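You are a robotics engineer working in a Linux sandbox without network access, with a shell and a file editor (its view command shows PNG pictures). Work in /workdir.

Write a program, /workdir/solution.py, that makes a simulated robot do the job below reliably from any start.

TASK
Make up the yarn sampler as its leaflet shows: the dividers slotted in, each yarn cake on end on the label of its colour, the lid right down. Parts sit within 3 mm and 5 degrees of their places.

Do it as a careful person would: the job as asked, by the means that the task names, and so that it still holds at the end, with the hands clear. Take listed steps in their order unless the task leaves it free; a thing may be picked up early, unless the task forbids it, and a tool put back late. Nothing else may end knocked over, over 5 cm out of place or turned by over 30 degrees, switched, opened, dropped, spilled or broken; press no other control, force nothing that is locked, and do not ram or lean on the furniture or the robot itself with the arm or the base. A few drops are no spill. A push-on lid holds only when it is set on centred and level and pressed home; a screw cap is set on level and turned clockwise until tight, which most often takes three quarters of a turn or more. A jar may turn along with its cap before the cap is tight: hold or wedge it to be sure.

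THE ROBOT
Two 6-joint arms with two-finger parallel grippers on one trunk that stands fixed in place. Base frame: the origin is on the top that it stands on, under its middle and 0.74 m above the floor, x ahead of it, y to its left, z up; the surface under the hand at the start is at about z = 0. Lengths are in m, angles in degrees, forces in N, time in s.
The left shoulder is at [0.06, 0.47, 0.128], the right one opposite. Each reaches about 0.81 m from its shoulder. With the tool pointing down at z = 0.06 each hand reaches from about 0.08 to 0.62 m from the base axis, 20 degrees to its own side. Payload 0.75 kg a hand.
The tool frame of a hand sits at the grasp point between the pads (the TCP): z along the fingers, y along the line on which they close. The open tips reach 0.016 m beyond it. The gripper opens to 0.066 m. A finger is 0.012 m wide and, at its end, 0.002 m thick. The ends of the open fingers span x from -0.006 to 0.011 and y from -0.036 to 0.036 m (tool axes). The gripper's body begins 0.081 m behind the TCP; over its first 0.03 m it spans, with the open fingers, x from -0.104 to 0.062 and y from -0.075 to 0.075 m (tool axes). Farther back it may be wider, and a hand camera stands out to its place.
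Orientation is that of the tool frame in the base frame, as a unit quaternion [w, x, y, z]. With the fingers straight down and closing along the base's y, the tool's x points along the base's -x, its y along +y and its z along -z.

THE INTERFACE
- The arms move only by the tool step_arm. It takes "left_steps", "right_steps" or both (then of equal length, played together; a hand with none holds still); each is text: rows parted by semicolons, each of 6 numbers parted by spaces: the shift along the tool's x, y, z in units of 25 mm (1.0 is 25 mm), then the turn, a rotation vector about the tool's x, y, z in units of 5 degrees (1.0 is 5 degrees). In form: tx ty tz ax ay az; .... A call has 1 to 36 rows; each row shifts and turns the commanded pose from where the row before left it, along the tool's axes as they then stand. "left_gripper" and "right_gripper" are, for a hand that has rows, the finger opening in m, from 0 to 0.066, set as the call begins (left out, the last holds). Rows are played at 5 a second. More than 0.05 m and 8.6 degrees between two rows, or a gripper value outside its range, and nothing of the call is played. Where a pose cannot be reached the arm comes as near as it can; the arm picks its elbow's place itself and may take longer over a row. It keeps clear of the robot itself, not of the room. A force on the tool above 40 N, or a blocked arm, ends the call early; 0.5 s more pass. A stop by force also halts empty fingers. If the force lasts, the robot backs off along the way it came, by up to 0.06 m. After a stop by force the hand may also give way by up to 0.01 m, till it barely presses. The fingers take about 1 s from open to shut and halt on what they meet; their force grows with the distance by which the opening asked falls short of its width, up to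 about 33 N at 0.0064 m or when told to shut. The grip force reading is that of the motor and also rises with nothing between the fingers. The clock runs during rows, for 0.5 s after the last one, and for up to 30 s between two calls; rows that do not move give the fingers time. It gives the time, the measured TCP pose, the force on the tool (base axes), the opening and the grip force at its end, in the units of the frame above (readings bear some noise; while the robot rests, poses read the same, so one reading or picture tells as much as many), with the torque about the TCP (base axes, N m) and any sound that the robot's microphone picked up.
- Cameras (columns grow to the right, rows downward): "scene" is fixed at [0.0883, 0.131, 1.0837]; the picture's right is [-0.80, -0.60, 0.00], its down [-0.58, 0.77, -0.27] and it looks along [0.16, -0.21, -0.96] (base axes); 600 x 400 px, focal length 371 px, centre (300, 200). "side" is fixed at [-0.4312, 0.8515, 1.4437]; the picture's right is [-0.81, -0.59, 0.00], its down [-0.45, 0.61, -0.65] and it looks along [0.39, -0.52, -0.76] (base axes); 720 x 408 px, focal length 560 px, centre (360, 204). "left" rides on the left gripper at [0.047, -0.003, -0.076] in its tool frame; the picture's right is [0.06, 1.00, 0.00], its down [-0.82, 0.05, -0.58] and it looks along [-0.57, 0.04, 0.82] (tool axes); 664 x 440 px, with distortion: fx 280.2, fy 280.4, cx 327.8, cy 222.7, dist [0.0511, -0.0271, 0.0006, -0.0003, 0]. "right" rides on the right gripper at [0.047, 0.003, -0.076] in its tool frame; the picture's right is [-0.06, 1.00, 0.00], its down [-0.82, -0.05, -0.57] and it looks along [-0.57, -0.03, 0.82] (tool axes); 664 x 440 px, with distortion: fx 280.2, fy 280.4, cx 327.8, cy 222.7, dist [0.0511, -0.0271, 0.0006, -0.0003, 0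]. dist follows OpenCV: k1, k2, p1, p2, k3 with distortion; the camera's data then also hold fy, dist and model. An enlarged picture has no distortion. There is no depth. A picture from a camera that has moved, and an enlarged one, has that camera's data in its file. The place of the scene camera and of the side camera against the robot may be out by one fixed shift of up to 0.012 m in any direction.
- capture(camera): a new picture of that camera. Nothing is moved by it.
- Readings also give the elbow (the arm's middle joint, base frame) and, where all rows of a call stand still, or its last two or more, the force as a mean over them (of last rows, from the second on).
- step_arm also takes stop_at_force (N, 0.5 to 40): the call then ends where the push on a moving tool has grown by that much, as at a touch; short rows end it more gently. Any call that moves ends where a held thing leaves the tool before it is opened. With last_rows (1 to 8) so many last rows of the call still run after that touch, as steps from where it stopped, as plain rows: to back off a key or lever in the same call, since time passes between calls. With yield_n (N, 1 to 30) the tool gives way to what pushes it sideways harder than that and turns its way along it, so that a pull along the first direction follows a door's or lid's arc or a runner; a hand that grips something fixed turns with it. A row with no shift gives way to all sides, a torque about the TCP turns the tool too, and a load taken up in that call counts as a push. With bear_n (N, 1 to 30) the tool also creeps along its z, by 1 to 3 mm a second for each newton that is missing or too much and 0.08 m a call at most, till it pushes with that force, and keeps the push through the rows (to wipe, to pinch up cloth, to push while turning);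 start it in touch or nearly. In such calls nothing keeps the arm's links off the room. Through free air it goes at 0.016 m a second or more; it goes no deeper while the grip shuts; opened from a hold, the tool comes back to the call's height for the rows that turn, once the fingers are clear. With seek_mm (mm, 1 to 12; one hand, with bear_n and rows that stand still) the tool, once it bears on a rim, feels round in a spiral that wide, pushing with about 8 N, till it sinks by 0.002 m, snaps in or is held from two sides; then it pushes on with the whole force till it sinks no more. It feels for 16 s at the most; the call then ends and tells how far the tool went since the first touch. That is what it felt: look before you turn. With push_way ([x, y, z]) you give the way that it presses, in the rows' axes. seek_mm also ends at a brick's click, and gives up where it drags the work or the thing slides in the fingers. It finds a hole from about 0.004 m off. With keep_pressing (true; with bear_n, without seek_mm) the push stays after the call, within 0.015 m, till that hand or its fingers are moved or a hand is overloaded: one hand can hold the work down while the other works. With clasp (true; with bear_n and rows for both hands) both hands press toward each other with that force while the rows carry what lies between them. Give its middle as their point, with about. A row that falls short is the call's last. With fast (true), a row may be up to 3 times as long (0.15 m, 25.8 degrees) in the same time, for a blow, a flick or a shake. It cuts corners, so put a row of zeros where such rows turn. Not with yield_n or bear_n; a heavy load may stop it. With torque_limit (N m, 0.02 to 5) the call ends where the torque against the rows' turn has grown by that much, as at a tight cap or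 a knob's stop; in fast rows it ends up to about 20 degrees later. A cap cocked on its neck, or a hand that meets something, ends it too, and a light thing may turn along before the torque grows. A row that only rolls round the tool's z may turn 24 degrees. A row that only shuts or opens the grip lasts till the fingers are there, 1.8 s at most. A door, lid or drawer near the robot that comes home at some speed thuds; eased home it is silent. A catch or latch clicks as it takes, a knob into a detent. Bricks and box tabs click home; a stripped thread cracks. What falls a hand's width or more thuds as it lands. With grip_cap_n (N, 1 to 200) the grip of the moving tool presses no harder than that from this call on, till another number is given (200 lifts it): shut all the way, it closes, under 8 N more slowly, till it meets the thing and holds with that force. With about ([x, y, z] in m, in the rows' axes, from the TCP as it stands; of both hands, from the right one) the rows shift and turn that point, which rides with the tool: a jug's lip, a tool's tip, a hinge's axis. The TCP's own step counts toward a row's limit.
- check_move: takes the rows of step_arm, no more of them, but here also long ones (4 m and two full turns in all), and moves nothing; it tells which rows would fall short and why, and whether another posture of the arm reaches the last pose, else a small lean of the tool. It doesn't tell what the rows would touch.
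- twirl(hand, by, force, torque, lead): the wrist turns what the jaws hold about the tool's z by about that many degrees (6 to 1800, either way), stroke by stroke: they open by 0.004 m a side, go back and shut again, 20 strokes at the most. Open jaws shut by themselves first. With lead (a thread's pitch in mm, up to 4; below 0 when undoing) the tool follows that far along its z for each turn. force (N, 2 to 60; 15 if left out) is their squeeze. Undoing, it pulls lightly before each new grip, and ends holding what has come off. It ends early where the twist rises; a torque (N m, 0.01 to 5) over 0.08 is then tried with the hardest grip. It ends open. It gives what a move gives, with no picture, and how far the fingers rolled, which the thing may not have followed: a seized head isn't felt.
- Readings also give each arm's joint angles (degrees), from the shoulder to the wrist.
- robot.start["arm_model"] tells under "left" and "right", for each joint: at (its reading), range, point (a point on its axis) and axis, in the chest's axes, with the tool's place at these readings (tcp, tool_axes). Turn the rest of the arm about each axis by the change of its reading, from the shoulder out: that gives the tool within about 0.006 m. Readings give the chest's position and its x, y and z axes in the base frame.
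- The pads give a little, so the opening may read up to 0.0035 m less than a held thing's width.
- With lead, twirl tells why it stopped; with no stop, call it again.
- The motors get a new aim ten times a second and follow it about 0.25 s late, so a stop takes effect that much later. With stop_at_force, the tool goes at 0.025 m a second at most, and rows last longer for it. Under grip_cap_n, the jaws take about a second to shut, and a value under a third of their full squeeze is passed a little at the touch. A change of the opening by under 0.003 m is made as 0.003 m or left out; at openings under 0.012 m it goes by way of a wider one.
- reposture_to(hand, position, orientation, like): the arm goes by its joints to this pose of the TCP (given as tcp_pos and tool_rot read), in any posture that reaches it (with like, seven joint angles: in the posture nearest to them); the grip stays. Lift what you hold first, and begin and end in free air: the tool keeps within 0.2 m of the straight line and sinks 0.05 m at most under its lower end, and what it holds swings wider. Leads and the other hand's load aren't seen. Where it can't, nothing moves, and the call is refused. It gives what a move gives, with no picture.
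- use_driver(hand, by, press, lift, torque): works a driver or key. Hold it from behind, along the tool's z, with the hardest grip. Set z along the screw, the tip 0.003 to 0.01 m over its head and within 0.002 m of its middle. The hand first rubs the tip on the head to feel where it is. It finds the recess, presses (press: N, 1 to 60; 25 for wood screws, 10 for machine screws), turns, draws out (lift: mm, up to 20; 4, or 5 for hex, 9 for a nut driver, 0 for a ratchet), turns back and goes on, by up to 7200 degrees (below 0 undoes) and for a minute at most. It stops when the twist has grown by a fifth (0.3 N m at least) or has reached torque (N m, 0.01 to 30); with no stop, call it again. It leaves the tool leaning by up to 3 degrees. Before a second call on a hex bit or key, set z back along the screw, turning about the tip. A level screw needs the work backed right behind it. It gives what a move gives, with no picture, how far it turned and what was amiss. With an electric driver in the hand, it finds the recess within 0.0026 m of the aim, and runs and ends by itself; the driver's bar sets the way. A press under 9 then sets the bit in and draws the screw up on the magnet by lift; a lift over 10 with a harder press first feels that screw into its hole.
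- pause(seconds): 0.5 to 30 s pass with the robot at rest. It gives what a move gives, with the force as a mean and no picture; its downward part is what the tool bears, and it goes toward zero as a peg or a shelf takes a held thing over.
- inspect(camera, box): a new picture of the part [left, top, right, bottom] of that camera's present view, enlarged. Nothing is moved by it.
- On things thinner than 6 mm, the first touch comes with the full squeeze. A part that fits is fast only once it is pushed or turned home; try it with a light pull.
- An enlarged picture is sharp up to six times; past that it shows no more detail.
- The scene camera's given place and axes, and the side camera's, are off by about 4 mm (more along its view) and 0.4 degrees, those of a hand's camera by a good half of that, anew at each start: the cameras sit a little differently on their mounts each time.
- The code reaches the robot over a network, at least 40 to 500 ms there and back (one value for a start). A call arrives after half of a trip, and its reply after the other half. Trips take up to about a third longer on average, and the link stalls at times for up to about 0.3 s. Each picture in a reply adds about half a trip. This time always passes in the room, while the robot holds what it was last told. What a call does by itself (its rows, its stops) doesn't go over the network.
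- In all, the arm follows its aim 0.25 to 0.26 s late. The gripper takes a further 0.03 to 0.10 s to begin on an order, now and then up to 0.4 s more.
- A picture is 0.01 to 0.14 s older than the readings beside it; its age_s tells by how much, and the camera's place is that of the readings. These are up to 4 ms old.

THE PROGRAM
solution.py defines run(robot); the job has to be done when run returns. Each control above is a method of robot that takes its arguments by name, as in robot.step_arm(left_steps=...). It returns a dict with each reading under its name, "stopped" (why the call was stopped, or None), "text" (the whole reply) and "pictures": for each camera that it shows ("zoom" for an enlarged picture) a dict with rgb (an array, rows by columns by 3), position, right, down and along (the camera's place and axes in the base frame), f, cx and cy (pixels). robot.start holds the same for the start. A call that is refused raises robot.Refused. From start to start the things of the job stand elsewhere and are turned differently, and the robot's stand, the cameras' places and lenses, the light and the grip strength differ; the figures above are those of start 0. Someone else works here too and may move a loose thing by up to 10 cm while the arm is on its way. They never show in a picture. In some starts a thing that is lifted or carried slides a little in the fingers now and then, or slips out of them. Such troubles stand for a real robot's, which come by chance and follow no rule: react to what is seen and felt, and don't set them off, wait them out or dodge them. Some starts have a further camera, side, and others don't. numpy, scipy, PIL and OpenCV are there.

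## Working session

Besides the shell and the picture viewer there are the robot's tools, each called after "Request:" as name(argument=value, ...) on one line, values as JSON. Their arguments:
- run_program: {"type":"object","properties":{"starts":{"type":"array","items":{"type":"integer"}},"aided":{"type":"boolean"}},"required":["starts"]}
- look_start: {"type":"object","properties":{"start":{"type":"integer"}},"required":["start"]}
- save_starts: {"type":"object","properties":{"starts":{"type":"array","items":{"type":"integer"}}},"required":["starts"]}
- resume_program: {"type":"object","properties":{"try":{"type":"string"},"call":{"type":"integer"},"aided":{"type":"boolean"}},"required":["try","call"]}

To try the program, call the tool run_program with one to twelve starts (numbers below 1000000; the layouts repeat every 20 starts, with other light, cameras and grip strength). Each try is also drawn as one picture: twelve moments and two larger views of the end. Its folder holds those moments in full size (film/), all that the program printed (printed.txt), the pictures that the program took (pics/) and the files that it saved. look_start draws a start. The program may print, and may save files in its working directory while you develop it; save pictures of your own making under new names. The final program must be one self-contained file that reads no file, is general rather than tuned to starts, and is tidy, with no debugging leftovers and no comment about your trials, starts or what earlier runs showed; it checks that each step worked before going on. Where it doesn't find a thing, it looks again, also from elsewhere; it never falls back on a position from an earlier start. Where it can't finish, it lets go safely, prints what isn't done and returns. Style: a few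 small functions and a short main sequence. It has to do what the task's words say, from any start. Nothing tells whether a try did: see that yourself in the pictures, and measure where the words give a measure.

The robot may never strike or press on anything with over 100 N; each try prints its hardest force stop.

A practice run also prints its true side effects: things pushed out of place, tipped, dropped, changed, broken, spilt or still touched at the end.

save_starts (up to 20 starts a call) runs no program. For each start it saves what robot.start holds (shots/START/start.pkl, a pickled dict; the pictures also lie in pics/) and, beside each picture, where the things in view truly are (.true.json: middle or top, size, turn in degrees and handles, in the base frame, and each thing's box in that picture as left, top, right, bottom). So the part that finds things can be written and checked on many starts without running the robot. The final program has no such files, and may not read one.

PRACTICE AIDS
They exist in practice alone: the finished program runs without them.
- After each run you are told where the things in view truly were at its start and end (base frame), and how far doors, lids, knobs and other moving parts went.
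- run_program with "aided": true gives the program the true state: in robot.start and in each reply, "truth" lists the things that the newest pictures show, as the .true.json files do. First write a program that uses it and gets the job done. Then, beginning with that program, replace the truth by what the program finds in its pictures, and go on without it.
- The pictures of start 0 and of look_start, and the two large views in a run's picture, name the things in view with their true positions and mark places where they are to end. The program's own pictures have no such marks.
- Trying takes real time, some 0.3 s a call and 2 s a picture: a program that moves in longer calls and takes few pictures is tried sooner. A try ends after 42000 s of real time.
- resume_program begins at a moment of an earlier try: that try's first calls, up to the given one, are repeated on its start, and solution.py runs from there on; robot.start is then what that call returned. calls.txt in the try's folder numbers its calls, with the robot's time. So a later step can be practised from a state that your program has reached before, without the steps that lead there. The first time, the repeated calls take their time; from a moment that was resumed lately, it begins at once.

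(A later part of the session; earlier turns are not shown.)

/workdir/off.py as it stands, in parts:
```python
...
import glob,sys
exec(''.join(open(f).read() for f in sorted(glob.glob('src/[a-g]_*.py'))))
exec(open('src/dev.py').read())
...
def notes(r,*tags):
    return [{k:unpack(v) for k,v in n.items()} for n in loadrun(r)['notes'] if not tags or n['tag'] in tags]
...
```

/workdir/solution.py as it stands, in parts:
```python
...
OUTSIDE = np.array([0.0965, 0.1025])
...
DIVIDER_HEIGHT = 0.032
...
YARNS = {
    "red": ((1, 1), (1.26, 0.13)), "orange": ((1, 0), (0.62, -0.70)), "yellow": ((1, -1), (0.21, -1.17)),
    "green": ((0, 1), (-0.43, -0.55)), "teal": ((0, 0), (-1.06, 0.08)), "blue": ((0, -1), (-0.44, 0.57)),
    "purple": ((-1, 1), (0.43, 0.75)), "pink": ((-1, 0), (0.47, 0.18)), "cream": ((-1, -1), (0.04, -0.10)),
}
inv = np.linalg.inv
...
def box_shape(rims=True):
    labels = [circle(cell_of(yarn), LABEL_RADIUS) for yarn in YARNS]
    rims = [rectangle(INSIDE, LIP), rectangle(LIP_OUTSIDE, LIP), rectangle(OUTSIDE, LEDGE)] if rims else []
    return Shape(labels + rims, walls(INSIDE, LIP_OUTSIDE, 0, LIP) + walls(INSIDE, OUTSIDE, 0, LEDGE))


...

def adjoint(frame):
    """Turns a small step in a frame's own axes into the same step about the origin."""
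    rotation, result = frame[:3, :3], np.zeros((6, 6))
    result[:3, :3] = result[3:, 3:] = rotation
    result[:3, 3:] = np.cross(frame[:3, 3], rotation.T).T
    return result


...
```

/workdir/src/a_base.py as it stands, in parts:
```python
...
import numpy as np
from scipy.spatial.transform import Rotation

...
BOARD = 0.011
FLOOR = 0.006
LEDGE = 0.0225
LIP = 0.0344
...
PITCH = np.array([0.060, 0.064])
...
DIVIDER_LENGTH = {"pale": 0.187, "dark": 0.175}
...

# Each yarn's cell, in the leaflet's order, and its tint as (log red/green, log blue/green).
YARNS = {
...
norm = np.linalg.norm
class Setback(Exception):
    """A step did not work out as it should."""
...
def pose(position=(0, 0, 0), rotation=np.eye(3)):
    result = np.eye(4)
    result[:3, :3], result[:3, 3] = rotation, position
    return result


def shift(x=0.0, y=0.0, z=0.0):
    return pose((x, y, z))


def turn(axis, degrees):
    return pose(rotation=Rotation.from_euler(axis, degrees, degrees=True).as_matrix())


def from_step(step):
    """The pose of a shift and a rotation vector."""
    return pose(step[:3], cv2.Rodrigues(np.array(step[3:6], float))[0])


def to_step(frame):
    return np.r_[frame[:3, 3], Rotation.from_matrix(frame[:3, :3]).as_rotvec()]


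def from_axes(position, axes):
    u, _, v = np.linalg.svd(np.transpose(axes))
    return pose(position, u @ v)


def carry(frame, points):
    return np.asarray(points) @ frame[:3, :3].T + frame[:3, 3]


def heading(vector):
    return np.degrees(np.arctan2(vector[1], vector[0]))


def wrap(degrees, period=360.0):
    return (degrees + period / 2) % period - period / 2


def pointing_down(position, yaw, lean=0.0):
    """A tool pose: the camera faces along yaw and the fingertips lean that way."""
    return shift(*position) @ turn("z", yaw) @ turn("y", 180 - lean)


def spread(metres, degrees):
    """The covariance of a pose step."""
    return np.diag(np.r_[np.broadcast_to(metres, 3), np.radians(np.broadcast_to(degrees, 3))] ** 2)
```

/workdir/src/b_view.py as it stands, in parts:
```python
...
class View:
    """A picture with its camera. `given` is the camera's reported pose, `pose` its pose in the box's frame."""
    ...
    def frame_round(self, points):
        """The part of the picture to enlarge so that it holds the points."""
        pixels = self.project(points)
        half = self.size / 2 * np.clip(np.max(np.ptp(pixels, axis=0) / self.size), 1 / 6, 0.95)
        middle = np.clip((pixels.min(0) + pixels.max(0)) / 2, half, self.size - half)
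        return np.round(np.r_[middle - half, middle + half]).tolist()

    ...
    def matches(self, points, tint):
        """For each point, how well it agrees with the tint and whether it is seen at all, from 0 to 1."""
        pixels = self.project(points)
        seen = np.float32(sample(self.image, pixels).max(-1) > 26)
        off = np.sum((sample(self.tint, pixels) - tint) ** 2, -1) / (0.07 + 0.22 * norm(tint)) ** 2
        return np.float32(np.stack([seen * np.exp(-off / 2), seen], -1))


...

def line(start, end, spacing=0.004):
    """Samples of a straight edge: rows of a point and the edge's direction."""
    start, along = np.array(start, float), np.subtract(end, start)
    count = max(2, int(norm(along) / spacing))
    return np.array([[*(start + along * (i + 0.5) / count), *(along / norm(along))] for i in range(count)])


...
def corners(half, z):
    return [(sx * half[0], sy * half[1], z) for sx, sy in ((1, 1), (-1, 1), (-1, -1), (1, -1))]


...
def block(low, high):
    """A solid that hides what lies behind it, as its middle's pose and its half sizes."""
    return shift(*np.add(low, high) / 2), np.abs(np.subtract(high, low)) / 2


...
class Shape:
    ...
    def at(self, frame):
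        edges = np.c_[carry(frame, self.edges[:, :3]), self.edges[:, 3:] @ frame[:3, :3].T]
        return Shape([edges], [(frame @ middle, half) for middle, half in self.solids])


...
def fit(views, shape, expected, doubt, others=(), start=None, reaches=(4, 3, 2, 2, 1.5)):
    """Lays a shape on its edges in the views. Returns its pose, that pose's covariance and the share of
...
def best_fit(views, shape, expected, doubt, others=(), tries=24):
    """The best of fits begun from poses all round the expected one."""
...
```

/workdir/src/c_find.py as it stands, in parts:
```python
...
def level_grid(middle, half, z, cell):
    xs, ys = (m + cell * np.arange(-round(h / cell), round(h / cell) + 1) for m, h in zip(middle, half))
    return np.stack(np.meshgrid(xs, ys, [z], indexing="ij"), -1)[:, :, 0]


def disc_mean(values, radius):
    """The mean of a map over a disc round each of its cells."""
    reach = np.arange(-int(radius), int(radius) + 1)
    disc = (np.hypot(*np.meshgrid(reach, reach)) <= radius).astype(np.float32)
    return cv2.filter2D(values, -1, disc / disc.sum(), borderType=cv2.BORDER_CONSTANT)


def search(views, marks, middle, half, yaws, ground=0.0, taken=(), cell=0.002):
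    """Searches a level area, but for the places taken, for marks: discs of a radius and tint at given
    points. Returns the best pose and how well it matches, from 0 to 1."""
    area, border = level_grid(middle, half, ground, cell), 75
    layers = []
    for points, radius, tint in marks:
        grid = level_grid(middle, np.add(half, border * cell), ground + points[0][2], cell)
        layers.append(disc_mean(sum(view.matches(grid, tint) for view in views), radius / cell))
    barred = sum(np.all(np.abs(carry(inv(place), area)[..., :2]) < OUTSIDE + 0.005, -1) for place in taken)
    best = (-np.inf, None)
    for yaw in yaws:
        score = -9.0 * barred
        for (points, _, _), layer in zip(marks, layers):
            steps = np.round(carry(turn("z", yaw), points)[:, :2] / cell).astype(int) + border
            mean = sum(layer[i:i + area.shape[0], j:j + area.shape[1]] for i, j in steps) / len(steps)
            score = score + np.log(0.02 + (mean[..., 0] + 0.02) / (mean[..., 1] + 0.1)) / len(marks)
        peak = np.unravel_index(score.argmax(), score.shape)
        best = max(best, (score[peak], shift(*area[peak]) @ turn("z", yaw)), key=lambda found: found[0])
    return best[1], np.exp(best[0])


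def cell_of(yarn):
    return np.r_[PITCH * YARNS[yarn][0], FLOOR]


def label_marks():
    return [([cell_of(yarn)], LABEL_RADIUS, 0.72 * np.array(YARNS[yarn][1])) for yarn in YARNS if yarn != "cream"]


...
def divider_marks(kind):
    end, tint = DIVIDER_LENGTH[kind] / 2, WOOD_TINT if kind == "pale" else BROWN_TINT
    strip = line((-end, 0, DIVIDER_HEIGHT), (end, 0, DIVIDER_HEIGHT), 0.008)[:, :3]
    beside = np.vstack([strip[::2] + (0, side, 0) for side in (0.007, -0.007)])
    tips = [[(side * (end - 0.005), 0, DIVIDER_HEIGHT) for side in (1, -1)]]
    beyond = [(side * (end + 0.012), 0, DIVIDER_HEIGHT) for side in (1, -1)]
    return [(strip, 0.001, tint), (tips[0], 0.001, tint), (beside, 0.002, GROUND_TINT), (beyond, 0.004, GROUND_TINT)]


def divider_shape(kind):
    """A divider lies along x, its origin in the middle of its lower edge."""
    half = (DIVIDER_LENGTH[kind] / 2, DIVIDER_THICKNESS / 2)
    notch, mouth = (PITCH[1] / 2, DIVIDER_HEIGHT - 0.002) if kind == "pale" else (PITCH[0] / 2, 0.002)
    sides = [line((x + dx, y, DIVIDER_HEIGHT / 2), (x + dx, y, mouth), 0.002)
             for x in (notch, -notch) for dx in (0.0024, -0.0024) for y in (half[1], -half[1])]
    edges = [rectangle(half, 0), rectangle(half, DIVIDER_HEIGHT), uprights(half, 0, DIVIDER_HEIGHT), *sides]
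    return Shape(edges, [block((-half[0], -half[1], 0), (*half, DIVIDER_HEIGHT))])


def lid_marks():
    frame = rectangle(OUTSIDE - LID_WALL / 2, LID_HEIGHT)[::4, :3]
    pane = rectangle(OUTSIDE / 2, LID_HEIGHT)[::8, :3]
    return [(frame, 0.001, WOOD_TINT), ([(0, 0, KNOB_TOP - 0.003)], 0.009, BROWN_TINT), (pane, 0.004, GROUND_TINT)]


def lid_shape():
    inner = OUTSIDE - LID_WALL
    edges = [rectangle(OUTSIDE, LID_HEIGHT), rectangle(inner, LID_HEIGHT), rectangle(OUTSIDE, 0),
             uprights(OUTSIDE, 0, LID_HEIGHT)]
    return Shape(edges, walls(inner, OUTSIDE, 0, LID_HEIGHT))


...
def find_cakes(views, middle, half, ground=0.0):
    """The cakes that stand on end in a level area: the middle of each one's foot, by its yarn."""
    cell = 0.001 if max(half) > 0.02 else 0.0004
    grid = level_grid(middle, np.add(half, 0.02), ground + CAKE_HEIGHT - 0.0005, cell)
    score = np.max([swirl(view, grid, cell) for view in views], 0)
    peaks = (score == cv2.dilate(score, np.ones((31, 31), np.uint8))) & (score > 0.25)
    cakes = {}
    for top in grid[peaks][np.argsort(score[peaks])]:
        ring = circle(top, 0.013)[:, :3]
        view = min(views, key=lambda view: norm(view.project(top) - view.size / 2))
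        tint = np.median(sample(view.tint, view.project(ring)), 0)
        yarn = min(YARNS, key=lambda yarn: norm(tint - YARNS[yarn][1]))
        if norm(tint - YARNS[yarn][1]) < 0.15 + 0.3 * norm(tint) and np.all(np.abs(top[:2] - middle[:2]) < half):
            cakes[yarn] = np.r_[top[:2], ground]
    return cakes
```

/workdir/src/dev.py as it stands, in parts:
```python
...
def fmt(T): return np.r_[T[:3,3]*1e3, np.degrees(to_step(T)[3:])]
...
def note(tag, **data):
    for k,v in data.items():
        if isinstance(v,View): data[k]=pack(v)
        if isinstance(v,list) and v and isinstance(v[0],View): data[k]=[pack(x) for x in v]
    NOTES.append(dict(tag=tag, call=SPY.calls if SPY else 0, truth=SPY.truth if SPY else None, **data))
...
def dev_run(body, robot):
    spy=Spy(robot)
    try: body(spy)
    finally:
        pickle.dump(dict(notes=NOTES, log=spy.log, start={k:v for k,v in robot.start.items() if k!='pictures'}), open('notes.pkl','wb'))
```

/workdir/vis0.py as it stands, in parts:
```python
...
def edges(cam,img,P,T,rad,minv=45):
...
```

```bash
cd /workdir && python - <<'E'
s=open('src/c_find.py').read()
a=s.index("def search("); b=s.index("def cell_of(")
s=s[:a]+'''def peaks_of(score, grid, apart, least):
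    """The indices of a map's local peaks, the highest first."""
    size = 2 * int(apart / (grid[1, 0, 0] - grid[0, 0, 0])) + 1
    peaks = (score == cv2.dilate(score, np.ones((size, size), np.uint8))) & (score > least)
    return sorted(zip(*np.nonzero(peaks)), key=lambda peak: -score[peak])


def search(views, marks, middle, half, yaws, ground=0.0):
    """Searches a level area for a thing's marks, which are discs of a radius and tint at given points.
    Returns the likely poses, the best first."""
    cell, border = 0.002, 75
    area, layers, scores = level_grid(middle, half, ground, cell), [], []
    for points, radius, tint in marks:
        grid = level_grid(middle, np.add(half, border * cell), ground + points[0][2], cell)
        layers.append(disc_mean(sum(view.matches(grid, tint) for view in views), radius / cell))
    for yaw in yaws:
        shares = []
        for (points, _, _), layer in zip(marks, layers):
            steps = np.round(carry(turn("z", yaw), points)[:, :2] / cell).astype(int) + border
            mean = sum(layer[i:i + area.shape[0], j:j + area.shape[1]] for i, j in steps) / len(steps)
            shares.append(0.02 + (mean[..., 0] + 0.02) / (mean[..., 1] + 0.1))
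        scores.append(np.prod(shares, 0) ** (1 / len(marks)))
    best = np.argmax(scores, 0)
    return [shift(*area[peak]) @ turn("z", yaws[best[peak]]) for peak in peaks_of(np.max(scores, 0), area, 0.03, 0.35)]


'''+s[b:]
a=s.index("    beside = "); b=s.index("def divider_shape")
s=s[:a]+'''    beyond = [(side * (end + 0.008), 0, DIVIDER_HEIGHT) for side in (1, -1)]
    beside = np.vstack([strip[::2] + (0, side, 0) for side in (0.014, -0.014)])
    return [(part, 0, tint) for part in np.array_split(strip, 3)] + [([*beyond * 6, *beside], 0.002, GROUND_TINT)]


'''+s[b:]
s=s.replace('''    peaks = (score == cv2.dilate(score, np.ones((31, 31), np.uint8))) & (score > 0.25)
    cakes = {}
    for top in grid[peaks][np.argsort(score[peaks])]:
''','''    cakes = {}
    for top in (grid[peak] for peak in peaks_of(score, grid, 0.02, 0.25)):
''').replace("cakes[yarn] = np.r_[top[:2], ground]","cakes.setdefault(yarn, np.r_[top[:2], ground])")
open('src/c_find.py','w').write(s)
E
cat > t10.py <<'E'
exec(open('off.py').read())
W=inv(shift(0.335,-0.044,0.011)); names=list(YARNS)
for s in (0,1,2,3):
    n=notes('009_start%d'%s,'scene')[0]; T=n['tiles']; tr=n['truth']
    lid=[t for t in tr if 'lid' in t['name']][0]; L0=shift(*carry(W,lid['centre'])[:2],0)@turn('z',wrap(lid['yaw']+90,180))
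    for L in search(T,lid_marks(),(0,0),(0.18,0.45),np.arange(-90,90,2))[:2]:
        L,cov,sh=fit(T,lid_shape(),L,spread((0.003,0.003,0.003),(1,1,1))); print(' lid',fmt(inv(L0)@L),'%.2f'%sh)
    for kind in ('pale','dark'):
        for D in search(T,divider_marks(kind),(0,0),(0.18,0.45),np.arange(-90,90,2))[:6]:
            if np.all(np.abs(D[:2,3])<OUTSIDE+0.01): continue
            D2,cov,sh=best_fit(T,divider_shape(kind),D,spread((0.003,0.002,0.001),(0.3,0.3,1)),tries=4); print(' ',kind,fmt(D)[[0,1,5]],fmt(D2),'%.2f'%sh)
    for n in notes('009_start%d'%s,'div'):
        c=carry(W,n['thing']['centre']); c[2]=0; kind=n['thing']['name'][:4]; v=n['view']; D=shift(*c)@turn('z',90); t0=time.time()
        D2,cov,sh=best_fit([v],divider_shape(kind),D,spread((0.002,0.003,0.001),(0.3,0.3,0.7)),tries=12)
        print('   hand',kind,fmt(inv(D)@D2),'%.2f'%sh,'wrong %.2f'%best_fit([v],divider_shape(kind),D@shift(y=0.02),spread((0.002,0.003,0.001),(0.3,0.3,0.7)),tries=12)[2],'%.1f'%(time.time()-t0))
E
python t10.py
```

```text
 lid [-0.5  -3.48 -2.25  0.01  0.71  0.43] 0.81
 lid [409.98  77.91  -0.22  -0.06   0.06  90.85] 0.23
  pale [-138. -108.  -90.] [-136.96 -112.37    0.09    0.01    0.05  -89.94] 0.80
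  pale [-138.  112.  -90.] [-136.86  112.06    0.03    0.01   -0.02  -90.  ] 0.84
  pale [ 94. 358. -82.] [ 98.05 357.36   0.35  -0.13   0.23 -82.87] 0.68
  pale [ 20. 254.   6.] [ 19.96 255.     0.03   0.38   0.02   7.35] 0.98
  pale [-102.  334.  -82.] [-101.55  331.12   -0.03   -0.01    0.06  -82.46] 0.82
  pale [-28. 440.   8.] [-26.12 440.45   0.02  -0.09   0.02   7.45] 0.66
  dark [138. 112. -90.] [140.29 112.05   0.06   0.03  -0.02 -90.01] 0.96
  dark [ 140. -112.  -90.] [ 140.29 -111.97    0.04    0.06   -0.1   -90.  ] 0.86
  dark [138.  34. -90.] [139.87  32.37   0.23  -0.01  -0.   -90.31] 0.43
  dark [-100.  320.  -82.] [-100.75  325.03   -0.     -0.02    0.02  -82.46] 0.81
  dark [134. -38.  88.] [136.11 -34.54   0.16  -0.02   0.11  89.8 ] 0.46
  dark [ 26. 254.   8.] [ 25.64 255.8    0.05   0.4    0.03   7.37] 0.98
   hand pale [-0.23 -0.15  0.17  0.04  0.02  0.13] 0.91 wrong 0.37 0.2
   hand dark [-0.13 -0.34  0.01  0.01  0.   -0.1 ] 0.66 wrong 0.16 0.2
   hand pale [-0.14 -0.92  0.1   0.03 -0.01 -0.13] 0.99 wrong 0.40 0.2
   hand dark [-0.02 -0.27 -0.05 -0.05 -0.    0.15] 0.93 wrong 0.12 0.2
 lid [-0.75  0.77 -2.77  0.21  0.7  -0.19] 0.93
 lid [242.69  88.75  -0.56  -0.58   0.36  72.24] 0.25
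  pale [-138. -108.  -90.] [-136.95 -112.36    0.      0.04    0.06  -89.94] 0.93
  pale [-138.  112.  -90.] [-136.92  112.02   -0.07    0.04   -0.01  -90.  ] 0.93
  pale [ 96. 306. -82.] [100.15 305.4    0.46   0.05   0.05 -82.27] 0.47
  pale [ 22. 202.   8.] [ 20.53 201.73  -0.06   0.2    0.02   7.68] 0.74
  pale [-98. 280. -82.] [-98.83 281.58   0.03  -0.11   0.14 -82.25] 0.84
  pale [-24. 388.   8.] [-20.17 388.04   0.07  -0.12   0.02   7.76] 0.65
  dark [ 140. -112.  -90.] [ 140.17 -111.78    0.04    0.02   -0.09  -90.02] 0.94
  dark [138. 112. -90.] [140.19 111.93   0.26  -0.01   0.   -90.  ] 0.98
  dark [132. -40.  86.] [136.15 -34.12   0.37  -0.02   0.02  86.74] 0.35
  dark [-98. 274. -82.] [-98.02 275.55  -0.01  -0.12   0.13 -82.26] 0.88
  dark [132.  20.  88.] [135.83  14.54   0.51   0.02   0.11  89.78] 0.39
  dark [ 94. 300. -82.] [ 98.91 303.28   0.56   0.03   0.01 -81.6 ] 0.51
   hand pale [-0.29 -1.6   0.16 -0.12  0.02  0.14] 0.73 wrong 0.40 0.2
   hand dark [-0.17 -1.75  0.11  0.03  0.02 -0.13] 0.75 wrong 0.16 0.2
   hand pale [-0.08 -0.1   0.2   0.06 -0.02 -0.1 ] 0.99 wrong 0.35 0.2
   hand dark [-0.59 -0.5  -0.04 -0.14 -0.01  0.31] 0.69 wrong 0.18 0.2
 lid [-0.    0.41 -1.33  0.18 -0.16 -0.11] 1.00
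 lid [316.47  20.22   0.22   0.18   0.38 147.72] 0.16
  pale [-138.  114.  -90.] [-136.84  112.06    0.11    0.12   -0.11  -90.  ] 0.89
  pale [-138. -112.  -90.] [-136.88 -112.43   -0.04    0.13    0.    -89.96] 0.88
  pale [-174. -296.  -90.] [-173.66 -299.38    0.17    0.05    0.01  -89.94] 0.54
  pale [ 14. 268.  24.] [ 14.36 264.3    0.08   0.38   0.06  23.93] 0.80
  pale [-174. -198.  -90.] [-173.67 -200.5     0.11    0.03    0.    -90.  ] 0.57
  pale [-174. -146.  -90.] [-173.64 -147.86    0.11    0.01   -0.02  -90.03] 0.59
  dark [140. 110. -90.] [140.51 112.02   0.05   0.05  -0.07 -89.99] 0.96
  dark [ 140. -110.  -90.] [ 140.39 -111.91    0.14    0.1    -0.18  -90.06] 0.87
  dark [-114.  296.  -66.] [-115.73  300.24   -0.07   -0.06    0.05  -66.08] 0.56
  dark [132. -40.  84.] [135.16 -34.6    0.22  -0.04   0.09  85.34] 0.25
  dark [ 20. 270.  24.] [ 21.51 267.52   0.13   0.39   0.08  23.9 ] 0.85
  dark [-16. 254.  24.] [-18.93 249.38  -0.11   0.19   0.05  23.89] 0.72
   hand pale [0.11 0.5  0.13 0.14 0.   0.05] 0.76 wrong 0.39 0.2
   hand dark [ 0.06  1.15 -0.02  0.    0.    0.16] 0.84 wrong 0.12 0.2
   hand pale [ 0.31 -1.53  0.11 -0.15 -0.   -0.36] 0.94 wrong 0.40 0.2
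   hand dark [-0.73 -1.7  -0.12 -0.16  0.    0.  ] 0.46 wrong 0.15 0.2
 lid [ 0.95 -0.86 -3.13 -0.34 -0.15 -0.33] 0.93
 lid [-219.27 -239.66   -1.47    0.16   -0.01  -82.68] 0.21
  pale [-138. -114.  -90.] [-136.91 -112.15    0.05    0.      0.01  -90.  ] 0.93
  pale [-138.  114.  -90.] [-136.8   112.16   -0.02    0.14   -0.09  -90.  ] 0.89
  pale [ 36. 302.  76.] [ 42.37 307.54   0.69   0.09   0.08  75.84] 0.53
  pale [-172. -302.  -90.] [-172.05 -304.11    0.02    0.16   -0.14  -89.94] 0.64
  pale [-172. -198.  -90.] [-171.56 -194.27   -0.09    0.02   -0.05  -89.36] 0.55
  pale [-172. -156.  -90.] [-171.68 -150.67   -0.06    0.04   -0.1   -89.48] 0.62
  dark [ 140. -114.  -90.] [ 140.45 -112.05   -0.05    0.11   -0.16  -90.  ] 0.95
  dark [140. 114. -90.] [140.48 111.94  -0.14   0.04  -0.1  -89.95] 0.96
  dark [ 36. 296.  74.] [ 41.7  300.74   0.53   0.07   0.14  74.71] 0.54
  dark [-74. 236. -16.] [-74.72 233.    -0.25   0.06   0.01 -15.23] 0.44
  dark [140. -28. -90.] [140.42 -27.06  -0.03   0.11  -0.09 -90.  ] 0.52
   hand pale [ 1.08  0.16 -0.12  0.13 -0.01 -0.05] 0.84 wrong 0.42 0.2
   hand dark [-0.28  0.35  0.01 -0.02  0.   -0.08] 0.70 wrong 0.12 0.2
   hand pale [ 0.38  0.19  0.23 -0.03 -0.02 -0.08] 0.96 wrong 0.37 0.2
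   hand dark [-0.88 -0.8  -0.03 -0.04 -0.01  0.25] 0.46 wrong 0.09 0.2
```

```bash
cd /workdir && cat > src/d_arm.py <<'E'
# ---------------------------------------------------------------- arms

class Arm:
    """One arm. It learns from its camera where the tool truly is, and steers each joint through the
    play that friction leaves between command and reading."""

    JOINTS = [0, 1, 3, 4, 5, 6]

    def __init__(self, robot, side):
        self.robot, self.side, self.sign = robot, side, 1 if side == "left" else -1
        start = robot.start
        model = start["arm_model"][side]
        chest = from_axes(start["chest position"], start["chest axes"])
        self.home = np.radians(model["at"])[self.JOINTS]
        self.limits = np.radians(model["range"])[self.JOINTS]
        self.pivots = carry(chest, np.array(model["point"])[self.JOINTS])
        axes = np.array(model["axis"])[self.JOINTS] @ chest[:3, :3].T
        self.axes = axes / norm(axes, axis=1, keepdims=True)
        self.home_tool = chest @ from_axes(model["tcp"], model["tool_axes"])
        self.take(start)
        self.aim = self.looked_from = self.joints
        self.play = np.radians([0.5, 1.1, 0.4, 0.15, 0.25, 0.5])
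        self.low = -self.play / 2
        # What the camera teaches: joint offsets, the camera's mount, the robot's place, and the doubt of all three.
        self.offsets = np.zeros(6)
        self.mount = inv(self.tool_at(self.joints, np.eye(4))) @ View(start["pictures"][side]).given
        self.base = np.eye(4)
        self.doubt = block_diag(np.diag(np.radians([2, 2, 2, 3, 3, 3]) ** 2), spread(0.0025, 0.3),
                                spread((0.012, 0.012, 0.002), (0.05, 0.05, 0.6)))

    def take(self, reply):
        """Takes in a reply; the joint and pose readings together tell the joints better than either alone."""
        self.reply, self.width = reply, reply[self.side + "_gripper_width"]
        rotation = Rotation.from_quat(np.roll(reply[self.side + "_tool_rot"], -1)).as_matrix()
        joints = np.radians(reply[self.side + "_joint angles"])[self.JOINTS]
        tool, screws = self.chain(joints)
        slopes = adjoint(inv(tool)) @ screws
        gain = slopes.T @ inv(slopes @ slopes.T + spread(0.00012, 0.06) / np.radians(0.035) ** 2)
        self.joints = joints + gain @ to_step(inv(tool) @ pose(reply[self.side + "_tcp_pos"], rotation))

    def chain(self, joints):
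        """The tool's pose in the robot's frame, and each joint's screw axis there."""
        frame, screws = np.eye(4), []
        for pivot, axis, angle in zip(self.pivots, self.axes, joints - self.home):
            screws.append((carry(frame, pivot), frame[:3, :3] @ axis))
            rotation = cv2.Rodrigues(axis * angle)[0]
            frame = frame @ pose(pivot - rotation @ pivot, rotation)
        pivots, axes = np.transpose(screws, (1, 0, 2))
        return frame @ self.home_tool, np.c_[np.cross(pivots, axes), axes].T

    def solve(self, target, joints):
        for _ in range(40):
            tool, screws = self.chain(joints)
            step = np.linalg.solve(screws.T @ screws + 1e-6 * np.eye(6), screws.T @ to_step(target @ inv(tool)))
            joints = joints + step / max(1.0, np.abs(step).max() / 0.2)
            if np.abs(step).max() < 1e-5:
                break
        return joints

    def tool_at(self, joints, base=None):
        return (self.base if base is None else base) @ self.chain(joints + self.offsets)[0]

    @property
    def tool(self):
        """The tool's true pose in the box's frame."""
        return self.tool_at(self.joints)

    def joints_for(self, tool):
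        target = inv(self.base) @ tool
        seeds = [np.r_[waist, 0.3, 1.4, 0, 1.4, roll] for waist in (0, 0.9) for roll in (-2, 0, 2)]
        seed = min(seeds, key=lambda joints: norm(to_step(inv(self.chain(joints)[0]) @ target)))
        joints = self.solve(target, seed) - self.offsets
        return np.r_[joints[:5], wrap(joints[5], 2 * np.pi)]

    def reaches(self, tool):
        """Whether the arm gets there with its elbow well bent and not swung out behind the shoulder."""
        joints = self.joints_for(tool)
        inside = np.all((joints > self.limits[:, 0] + 0.15) & (joints < self.limits[:, 1] - 0.15))
        easy = joints[2] > np.radians(42) and np.sin(joints[1] + 0.2) * np.sin(abs(joints[0])) > -0.16
        return inside and easy and norm(to_step(inv(self.tool_at(joints)) @ tool)) < 1e-3

    def outward(self, point):
        """The heading from the shoulder to a point."""
        return heading(np.asarray(point)[:2] - carry(self.base, self.pivots[0])[:2])

    def send(self, aims, **options):
        frames = [self.chain(aim)[0] for aim in [self.aim, *aims]]
        steps = [to_step(inv(a) @ b) / np.repeat([0.025, np.radians(5)], 3) for a, b in zip(frames, frames[1:])]
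        options[self.side + "_steps"] = ";".join(" ".join("%.6f" % value for value in step) for step in steps)
        self.take(self.robot.step_arm(**options))
        self.aim = self.joints if self.reply["stopped"] else aims[-1]
        if self.reply["stopped"]:
            raise Setback("the %s arm was %s" % (self.side, self.reply["stopped"]))

    def follow(self, path, free=True):
        """Leads the joints along a path, each command ahead of its joint by that joint's play. In free
        air, where the joints come to rest tells more about that play."""
        aims, aim, previous, way = [], self.aim, self.joints, np.zeros(6)
        for joints in path:
            moving = np.abs(joints - previous) > np.radians(0.02)
            way = np.where(moving, np.sign(joints - previous), way)
            lag = self.low + self.play * (way < 0)
            if not aims:
                aims.append(np.where(moving, aim + 0.7 * (previous - lag - aim), aim))
            aim, previous = np.where(moving, joints - lag, aim), np.where(moving, joints, previous)
            aims.append(aim)
        before = self.joints
        for rows in np.array_split([*aims, aim], len(aims) // 36 + 1):
            self.send(rows)
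        if free:
            self.learn_play(np.where(np.sign(self.joints - before) == way, self.joints - before, 0))

    def learn_play(self, moved):
        """A joint that has just moved rests at an end of its play, any other within it."""
        lag = self.joints - self.aim
        at_end = lag - self.play * (moved < 0)
        self.low = np.where(np.abs(moved) > np.radians(0.12), 0.7 * at_end + 0.3 * self.low, self.low)
        self.low = np.clip(self.low, lag - self.play - 0.001, lag + 0.001)

    def gauge_play(self):
        """Rocks all joints to and fro in free air to see how far the readings trail each way."""
        middle, lags = self.aim, []
        for side in (1, -1) * 3:
            self.send([middle + np.radians(side * part) for part in (0.3, 1.2, 1.7, 2, 2, 2)])
            lags.append(side * (self.aim - self.joints))
        self.play = np.clip(0.6 * 1.8 * np.mean(lags, 0) + 0.4 * self.play, 0, 0.04)
        self.learn_play(-np.ones(6))

    def line(self, start, tool, pace):
        """Joint angles along a straight line to the pose, eased in and out."""
        goal, here = self.joints_for(tool), self.tool_at(start)
        count = np.ceil(1.5 * max(norm(tool[:3, 3] - here[:3, 3]) / pace, np.abs(goal - start).max() / 0.08, 0.5))
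        path, joints = [], start + self.offsets
        for part in np.arange(1, count + 1) / count:
            part = part * part * (3 - 2 * part)
            position = here[:3, 3] + part * (tool[:3, 3] - here[:3, 3])
            rotation = self.tool_at(start + part * (goal - start))[:3, :3]
            joints = self.solve(inv(self.base) @ pose(position, rotation), joints)
            path.append(joints - self.offsets)
        return path

    def move(self, *tools, pace=0.028, free=True):
        path = [self.joints]
        for tool in tools:
            path += self.line(path[-1], tool, pace)
        self.follow(path[1:], free)

    def settle(self, tool, tolerance=0.0008):
        """Moves to the pose and corrects until the readings agree with it."""
        self.move(tool, pace=0.01)
        for _ in range(10):
            miss = to_step(self.tool @ inv(tool) @ shift(*tool[:3, 3])) - np.r_[tool[:3, 3], 0, 0, 0]
            if norm(miss * (1, 1, 0.5, 0.05, 0.05, 0.08)) < tolerance:
                break
            self.follow([self.joints + 0.7 * (self.joints_for(tool) - self.joints)])

    def travel(self, tool, height=CRUISE):
        """Goes up, across and down to the pose."""
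        ends = [shift(z=max(0, height - end[2, 3])) @ end for end in (self.tool, tool)]
        self.move(*ends, tool)

    def rest_pose(self):
        return self.base @ pointing_down((0.37, 0.47 * self.sign, 0.26), 0)

    def unfold(self):
        """Takes a known posture, clear of the board."""
        rest = self.rest_pose()
        joints = self.joints_for(rest)
        self.take(self.robot.reposture_to(
            hand=self.side, position=rest[:3, 3].tolist(), like=np.insert(np.degrees(joints), 2, 0).tolist(),
            orientation=np.roll(Rotation.from_matrix(rest[:3, :3]).as_quat(), 1).tolist()))
        self.aim = joints
        self.learn_play(np.zeros(6))

    def park(self):
        if norm(self.tool[:3, 3] - self.rest_pose()[:3, 3]) > 0.03:
            self.travel(self.rest_pose())

    def grip(self, width, **options):
        self.send([self.aim] * 3, **{self.side + "_gripper": float(np.clip(width, 0, OPEN))}, **options)

    def picture(self, box=None):
        """A new view from the hand's camera, placed by what the arm has learned so far."""
        reply = self.robot.inspect(camera=self.side, box=box) if box else self.robot.capture(camera=self.side)
        view = View(reply["pictures"]["zoom" if box else self.side])
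        view.pose = self.tool @ self.mount
        return view

    def locate(self, view, shape, others=(), start=None, reaches=(4, 3, 2, 2, 1.5)):
        """Fits the box in a view of this hand and corrects the arm's model by it. Tells whether it fitted."""
        self.doubt[:6, :6] += np.diag((np.radians(0.05) + 0.004 * np.abs(self.joints - self.looked_from)) ** 2)
        self.looked_from = self.joints
        screws = adjoint(self.base) @ self.chain(self.joints + self.offsets)[1]
        slopes = np.hstack([screws, adjoint(view.pose), np.eye(6)])
        before = slopes @ self.doubt @ slopes.T
        frame, after, share = fit([view], shape, np.eye(4), before, others, start, reaches)
        print("    locate", self.side, "%.2f" % share, fmt(inv(view.pose) @ inv(frame) @ view.pose))  #dev
        if share > 0.45:
            gain = self.doubt @ slopes.T @ inv(before)
            change = gain @ to_step(inv(frame))
            self.doubt -= gain @ (before - after) @ gain.T
            self.offsets = self.offsets + change[:6]
            self.mount = self.mount @ from_step(change[6:12])
            self.base = from_step(change[12:]) @ self.base
            view.pose = inv(frame) @ view.pose
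        return share > 0.45

    def eye_at(self, eye, yaw, lean):
        """The tool pose that puts the camera at a point."""
        tool = pointing_down((0, 0, 0), yaw, lean)
        return shift(*(np.array(eye) - (tool @ self.mount)[:3, 3])) @ tool


E
python - <<'E'
s=open('/workdir/src/a_base.py').read()
s=s.replace("from scipy.spatial","from scipy.linalg import block_diag\nfrom scipy.spatial")
s=s.replace("# Each yarn's cell","""# The widest opening, the middle of the pads in the tool's frame, and a height clear of all parts.
OPEN = 0.066
PADS = np.array([0.001, 0, 0.009])
CRUISE = 0.105

# Each yarn's cell""")
s=s.replace('''def spread(''','''def adjoint(frame):
    """Turns a small step in a frame's own axes into the same step about the origin."""
    rotation = frame[:3, :3]
    return np.block([[rotation, np.cross(frame[:3, 3], rotation.T).T], [np.zeros((3, 3)), rotation]])


def spread(''')
open('/workdir/src/a_base.py','w').write(s)
E
cat > src/e_bench.py <<'E'
# ---------------------------------------------------------------- the bench

class Bench:
    """Both arms, the scene camera, and the box with what is in it so far."""

    def __init__(self, robot):
        self.robot = robot
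        self.arms = [Arm(robot, "left"), Arm(robot, "right")]
        self.box = box_shape()
        self.scene = None

    def other(self, arm):
        return self.arms[arm is self.arms[0]]

    def nearest(self, point):
        """The arms, the one with the shorter way to the point first."""
        return sorted(self.arms, key=lambda arm: norm(carry(arm.base, arm.pivots[0]) - point))

    def clear(self):
        for arm in self.arms:
            arm.park()

    def overhead(self, middle, half):
        """An enlarged view of a level area from the scene camera."""
        box = self.scene.frame_round(np.add(corners(half, LIP), (*middle[:2], 0)))
        view = View(self.robot.inspect(camera="scene", box=box)["pictures"]["zoom"])
        view.pose = self.scene.pose
        return view

    def survey(self):
        """Views of the whole board, with the arms out of the way."""
        self.clear()
        return [self.overhead((0, y), (AREA[0], 0.17)) for y in (-0.29, 0, 0.29)]

    def find_box(self):
        """Finds the empty box by its labels and sets the scene camera and both arms in its frame."""
        self.scene = View(self.robot.capture(camera="scene")["pictures"]["scene"])
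        for place in search([self.scene], label_marks(), (0.35, 0), (0.25, 0.4), np.arange(0, 360, 3), BOARD)[:3]:
            self.scene.pose = inv(place) @ self.scene.given
            view, doubt = self.overhead((0, 0), (0.12, 0.12)), spread(0.011, (0.4, 0.4, 3))
            start = fit([view], box_shape(rims=False), np.eye(4), doubt, reaches=WIDE_REACHES)[0]
            frame, _, share = fit([view], self.box, np.eye(4), doubt, start=start, reaches=(2, 1.5, 1.5))
            if share > 0.6:
                self.scene.pose, place = inv(frame) @ self.scene.pose, place @ frame
                for arm in self.arms:
                    arm.base = inv(shift(*place[:2, 3], BOARD) @ turn("z", heading(place[:3, 0])))
                return
        raise Setback("the box is not in view")

    def calibrate(self, arm):
        """Looks at the empty box with the wrist turned five ways, which tells where the tool truly is."""
        self.other(arm).park()
        out, fitted = arm.outward((0, 0)), 0
        for back, z, yaw, lean in ((0.08, 0.17, 0, 0), (0.05, 0.11, 80, 0), (0.05, 0.11, -80, 0),
                                   (0.05, 0.1, 0, 20), (0.07, 0.09, 0, -8)):
            arm.move(pointing_down(carry(turn("z", out), (-back, 0, z)), out + yaw, lean))
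            if z > 0.15:
                arm.gauge_play()
            view = arm.picture()
            for start in search([view], label_marks(), (0, 0), (0.06, 0.06), np.arange(-12, 13))[:1]:
                start = fit([view], box_shape(rims=False), start, spread(0.02, 5), reaches=WIDE_REACHES)[0]
                fitted += arm.locate(view, self.box, start=start, reaches=(2, 2, 1.5, 1.5))
        if fitted < 4:
            raise Setback("the %s hand's camera does not make out the box" % arm.side)


def ground_under(point):
    """The height of what a loose part stands on: the board, or the table beside it."""
    return 0.0 if np.all(np.abs(point[:2]) < BOARD_HALF) else -BOARD


def covers(place, point):
    """Whether the box or the lid, at that place, covers the point."""
    return np.all(np.abs(carry(inv(place), point)[:2]) < OUTSIDE + 0.008)


def grasp(point, yaw, lean):
    """The tool pose that has the middle of the pads at the point."""
    return pointing_down(point, yaw, lean) @ shift(*-PADS)


def least_lean(arm, spots):
    """The least lean with which the arm can grasp at each point and yaw, and lift from there; else None."""
    for lean in range(4, 29, 4):
        if all(arm.reaches(shift(z=up) @ grasp(point, yaw, lean)) for point, yaw in spots for up in (0, 0.07)):
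            return lean


E
cat > src/f_divider.py <<'E'
# ---------------------------------------------------------------- dividers

DIVIDER_GRASP = np.array([0, 0, 0.023])


def slots(kind):
    if kind == "pale":
        return [shift(side * PITCH[0] / 2, 0, FLOOR) @ turn("z", 90) for side in (1, -1)]
    return [shift(0, side * PITCH[1] / 2, FLOOR) for side in (1, -1)]


def facing_out(arm, place):
    """The same place of a divider, with its x pointing away from the arm."""
    return place @ turn("z", 180 * (abs(wrap(heading(place[:3, 0]) - arm.outward(place[:3, 3]))) > 90))


def find_divider(views, kind, middle, half, yaws, least, taken=()):
    """A divider that stands on edge in the area, the one farthest left; else None."""
    found = []
    for place in search(views, divider_marks(kind), middle, half, yaws)[:8]:
        if not any(covers(other, place[:3, 3]) for other in taken):
            doubt = spread((0.003, 0.002, 0.001), (0.3, 0.3, 1))
            place, _, share = best_fit(views, divider_shape(kind), place, doubt, tries=8)
            print("    divider", kind, fmt(place), "%.2f" % share)  #dev
            found += [place] * int(share > least)
    return max(found[:2], key=lambda place: place[1, 3], default=None)


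def fetch_divider(bench, kind, slot):
    """Takes a divider from its holder. Returns the arm and the divider's pose in its tool's frame."""
    views = bench.survey()
    taken = [place for place in (np.eye(4), find_lid(views, (0, 0), AREA)) if place is not None]
    place = find_divider(views, kind, (0, 0), AREA, np.arange(-90, 90, 2), 0.7, taken)
    if place is None:
        raise Setback("no %s divider stands on the board" % kind)
    for arm in bench.nearest(place[:3, 3]):
        ends = [facing_out(arm, end) for end in (place, slot)]
        lean = least_lean(arm, [(carry(end, DIVIDER_GRASP), heading(end[:3, 0])) for end in ends])
        if lean:
            break
    else:
        raise Setback("the %s divider is out of reach" % kind)
    hold, place = grasp(DIVIDER_GRASP, 0, lean), ends[0]
    arm.travel(shift(z=0.05) @ place @ hold)
    view = arm.picture()
    place = find_divider([view], kind, place[:2, 3], (0.008, 0.008), heading(place[:3, 0]) + np.arange(-2, 3), 0.3)
    note("pick", view=view, place=place, kind=kind)  #dev
    if place is None:
        raise Setback("the %s divider is no longer where it was" % kind)
    arm.grip(0.03)
    arm.settle(place @ hold, 0.0012)
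    arm.grip(0, grip_cap_n=200)
    held = np.diag([1, 0, 1, 1]) @ (inv(arm.tool) @ place)[:, 3]
    held = pose(held[:3], inv(hold)[:3, :3])
    print("  picked", kind, arm.side, "lean", lean, "width", arm.width, fmt(hold @ held))  #dev
    arm.move(shift(z=0.03) @ arm.tool, pace=0.008)
    if not 0.001 < arm.width < 0.007:
        raise Setback("the fingers missed the %s divider" % kind)
    return arm, held


def see_divider(bench, arm, kind, expected, doubt):
    """Measures a divider at the box with both hands' cameras."""
    shape, helper = divider_shape(kind), bench.other(arm)
    views, solids = [hand.picture() for hand in (arm, helper)], shape.at(expected).solids
    tool = arm.tool
    for hand, view in zip((arm, helper), views):
        hand.locate(view, bench.box, solids)
    expected = arm.tool @ inv(tool) @ expected
    views[1] = helper.picture(views[1].frame_round(carry(expected @ np.diag([1.1, 1, 1, 1]), shape.edges[:, :3])))
    place, _, share = best_fit(views, shape, expected, doubt, bench.box.solids)
    print("    seen %.2f" % share, "vs expected", fmt(inv(expected) @ place))  #dev
    note("see", views=views, place=place, kind=kind, expected=expected, solids=bench.box.solids)  #dev
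    if share < 0.4:
        raise Setback("the %s divider is not where it should be" % kind)
    return place


def tipped(slot, kind, gap, z, tilt):
    """A divider over its slot with the far end raised, its near foot at z and a gap away from the wall."""
    end = DIVIDER_LENGTH[kind] / 2
    return slot @ shift(gap - end, 0, z - FLOOR) @ turn("y", -tilt) @ shift(end)


def slot_in(bench, arm, kind, slot, held):
    """Sets the divider's near end against the wall, swings the far end in and pushes it down."""
    doubt = spread((0.004, 0.0007, 0.004), (0.5, 3, 0.4))
    for _ in range(5):
        over = tipped(slot, kind, 0.003, LIP + 0.008, 3.5)
        for _ in range(3):
            arm.settle(over @ inv(held))
            place = see_divider(bench, arm, kind, arm.tool @ held, doubt)
            held = inv(arm.tool) @ place
            print("  over", fmt(inv(over) @ place))  #dev
            if norm(to_step(inv(over) @ place) * (0.6, 1, 0.5, 0.02, 0.06, 0.09)) < 0.0012:
                break
        for gap, z, tilt in ((0.003, LIP - 0.005, 3.5), (-0.0025, LIP - 0.005, 3.5), (-0.0025, LIP - 0.006, 0), (0, FLOOR - 0.004, 0)):
            arm.move(tipped(slot, kind, gap, z, tilt) @ inv(held), pace=0.003, free=gap > 0)
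            print("     step", fmt(inv(tipped(slot, kind, gap, z, tilt)) @ arm.tool @ held), arm.reply[arm.side + "_contact_force"])  #dev
        place = see_divider(bench, arm, kind, arm.tool @ held, doubt)
        held = inv(arm.tool) @ place
        print("  down", fmt(inv(slot) @ place))  #dev
        if is_seated(slot, place):
            return
        arm.move(shift(z=LIP + 0.012 - place[2, 3]) @ arm.tool, pace=0.006)
    raise Setback("the %s divider does not go in" % kind)


def is_seated(slot, place):
    return np.all(np.abs(to_step(inv(slot) @ place)) < (0.002, 0.002, 0.0015, 0.07, 0.012, 0.02))


def put_divider(bench, kind, slot):
    arm, held = fetch_divider(bench, kind, slot)
    slot, helper = facing_out(arm, slot), bench.other(arm)
    over = tipped(slot, kind, 0.003, LIP + 0.022, 3.5) @ inv(held)
    raised = shift(z=over[2, 3] - arm.tool[2, 3]) @ arm.tool
    arm.move(raised, shift(*(over - raised)[:2, 3] / 2) @ raised, over)
    eye, yaw = ((-0.19, 0.15), 35) if kind == "pale" else ((-0.08, 0.22), 70)
    helper.travel(helper.eye_at((eye[0], helper.sign * eye[1], 0.17), -helper.sign * yaw, 42))
    slot_in(bench, arm, kind, slot, held)
    arm.grip(0.014)
    arm.move(shift(z=0.04) @ arm.tool, pace=0.008)
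    arm.grip(OPEN)
    place = see_divider(bench, arm, kind, slot, spread(0.001, 0.5))
    print("  released", fmt(inv(slot) @ place))  #dev
    if not is_seated(slot, place):
        raise Setback("the %s divider is not right down" % kind)
    bench.box += divider_shape(kind).at(slot)


E
cat > src/g_lid.py <<'E'
# ---------------------------------------------------------------- lid

def find_lid(views, middle, half):
    """The lid's pose, if it lies in the area; else None."""
    for place in search(views, lid_marks(), middle, half, np.arange(-90, 90, 2))[:3]:
        place, _, share = best_fit(views, lid_shape(), place, spread(0.003, (1, 1, 1.5)), tries=6)
        print("    lid", fmt(place), "%.2f" % share)  #dev
        if share > 0.6:
            return place


E
python - <<'E'
s=open('/workdir/src/a_base.py').read()
s=s.replace("FLOOR = 0.006\n","BOARD_HALF = np.array([0.17, 0.41])\nFLOOR = 0.006\n")
s=s.replace("CRUISE = 0.105\n","CRUISE = 0.105\n# Half the size of the area round the box in which parts are sought.\nAREA = (0.19, 0.46)\n")
open('/workdir/src/a_base.py','w').write(s)
s=open('/workdir/src/b_view.py').read()
s=s.replace("def line(start","WIDE_REACHES = (10, 8, 8, 6, 6, 4, 4, 3, 2)\n\n\ndef line(start")
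open('/workdir/src/b_view.py','w').write(s)
E
cat > src/x6.py <<'E'
def body(robot):
    bench = Bench(robot)
    for arm in bench.arms: arm.unfold()
    bench.find_box()
    for arm in bench.arms: bench.calibrate(arm)
    for kind in ("pale","dark"):
        for slot in slots(kind):
            print("==",kind,robot.calls)
            put_divider(bench,kind,slot)
    bench.clear()
def run(robot): dev_run(body,robot)
E
cat > mk.sh <<'E'
#!/bin/bash
cd /workdir; cat src/[a-h]_*.py src/dev.py src/$1.py > solution.py; python -m pyflakes solution.py 2>/dev/null; python -c "import ast;ast.parse(open('solution.py').read())"
E
chmod +x mk.sh; sed -i 's/src\/\[a-g\]_/src\/[a-h]_/' off.py; ./mk.sh x6
```

```text
(no output)
```

Request:
run_program(starts=[19])

```text
start 19: the program crashed; ended at 124 s after 43 calls; force stops 0; side effects: none; picture: runs/011_start19/film.png
truly, at the start (base frame, m): pale divider middle [0.198, 0.068, 0.027], turned -90.0 degrees; dark divider middle [0.475, 0.068, 0.027], turned -90.0 degrees; pale divider middle [0.198, -0.156, 0.027], turned -90.0 degrees; dark divider middle [0.475, -0.156, 0.027], turned -90.0 degrees; sample cake middle [0.333, -0.383, 0.033], turned -90.0 degrees; sample cake middle [0.415, -0.219, 0.033], turned -50.0 degrees; sample cake middle [0.251, -0.301, 0.033], turned -10.0 degrees; sample cake middle [0.415, -0.383, 0.033], turned 30.0 degrees; sample cake middle [0.251, -0.219, 0.033], turned 70.0 degrees; sample cake middle [0.333, -0.219, 0.033], turned 110.0 degrees; sample cake middle [0.415, -0.301, 0.033], turned 150.0 degrees; sample cake middle [0.251, -0.383, 0.033], turned -170.0 degrees; sample cake middle [0.333, -0.301, 0.033], turned -130.0 degrees; sampler lid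 middle [0.335, 0.221, 0.041], turned -90.0 degrees; yellow baby jumper middle [0.622, 0.741, 0.029], its own corners (two of the hem, then the upper outer ends) [[0.58, 0.812, 0.006], [0.688, 0.631, 0.009], [0.673, 0.771, 0.008], [0.665, 0.769, 0.005]], the middle of its top edge [0.659, 0.798, 0.019], 21% lying open; finishing basket middle [0.625, 0.725, 0.04], turned -90.0 degrees
truly, at the end (base frame, m): pale divider middle [0.198, 0.068, 0.027], turned -90.0 degrees; dark divider middle [0.475, 0.068, 0.027], turned -90.0 degrees; pale divider middle [0.198, -0.156, 0.027], turned -90.0 degrees; dark divider middle [0.475, -0.156, 0.027], turned -90.0 degrees; sample cake middle [0.333, -0.383, 0.033], turned -90.0 degrees; sample cake middle [0.415, -0.219, 0.033], turned -50.0 degrees; sample cake middle [0.251, -0.301, 0.033], turned -10.0 degrees; sample cake middle [0.415, -0.383, 0.033], turned 30.0 degrees; sample cake middle [0.251, -0.219, 0.033], turned 70.0 degrees; sample cake middle [0.333, -0.219, 0.033], turned 110.0 degrees; sample cake middle [0.415, -0.301, 0.033], turned 150.0 degrees; sample cake middle [0.251, -0.383, 0.033], turned -170.0 degrees; sample cake middle [0.333, -0.301, 0.033], turned -130.0 degrees; sampler lid middle [0.335, 0.221, 0.041], turned -90.0 degrees; yellow baby jumper middle [0.622, 0.741, 0.029], its own corners (two of the hem, then the upper outer ends) [[0.58, 0.812, 0.006], [0.688, 0.631, 0.009], [0.673, 0.771, 0.008], [0.665, 0.769, 0.005]], the middle of its top edge [0.659, 0.798, 0.019], 21% lying open; finishing basket middle [0.625, 0.725, 0.04], turned -90.0 degrees
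    locate left 0.97 [18.17 -9.37 -5.03  1.93 -2.43  2.15]
    locate left 0.90 [ 0.41  0.2   0.73 -0.11  0.15  0.14]
    locate left 0.90 [-0.21  0.51  0.44  0.24 -0.    0.01]
    locate left 0.89 [ 0.24  0.86  0.78 -0.06  0.04 -0.15]
    locate left 0.96 [-0.    0.02 -0.07  0.03 -0.03  0.05]
    locate right 0.94 [10.11 11.97 11.95 -0.58 -1.37 -2.12]
    locate right 0.92 [ 2.74 -0.52  0.94  0.13  0.16  0.15]
    locate right 0.95 [-0.33  1.74  0.25  0.26 -0.01  0.03]
    locate right 0.93 [-0.15 -0.6  -0.26 -0.05 -0.29 -0.07]
    locate right 0.94 [ 0.24  0.26 -0.54  0.02 -0.01 -0.13]
== pale 39
    lid [  0.62 265.37  -1.82   0.04  -0.19  -0.01] 0.98
    divider pale [-144.26 -106.63    0.09   -0.02   -0.02  -90.15] 0.49
    divider pale [-171.96 -163.39    0.      0.05   -0.03  -90.08] 0.56
    divider pale [-143.77  107.27    0.02    0.01   -0.02  -90.38] 0.41
    divider pale [-171.94 -303.63    0.06    0.12   -0.1   -89.91] 0.60
    divider pale [-172.09  155.92   -0.03   -0.08    0.12  -89.94] 0.65
Traceback (most recent call last):
  File "solution.py", line 912, in run
    def run(robot): dev_run(body,robot)
                    ~~~~~~~^^^^^^^^^^^^
  File "solution.py", line 899, in dev_run
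    try: body(spy)
         ~~~~^^^^^
  File "solution.py", line 910, in body
    put_divider(bench,kind,slot)
    ~~~~~~~~~~~^^^^^^^^^^^^^^^^^
  File "solution.py", line 841, in put_divider
    arm, held = fetch_divider(bench, kind, slot)
                ~~~~~~~~~~~~~^^^^^^^^^^^^^^^^^^^
  File "solution.py", line 762, in fetch_divider
    raise Setback("no %s divider stands on the board" % kind)
<run_path>.Setback: no pale divider stands on the board
```

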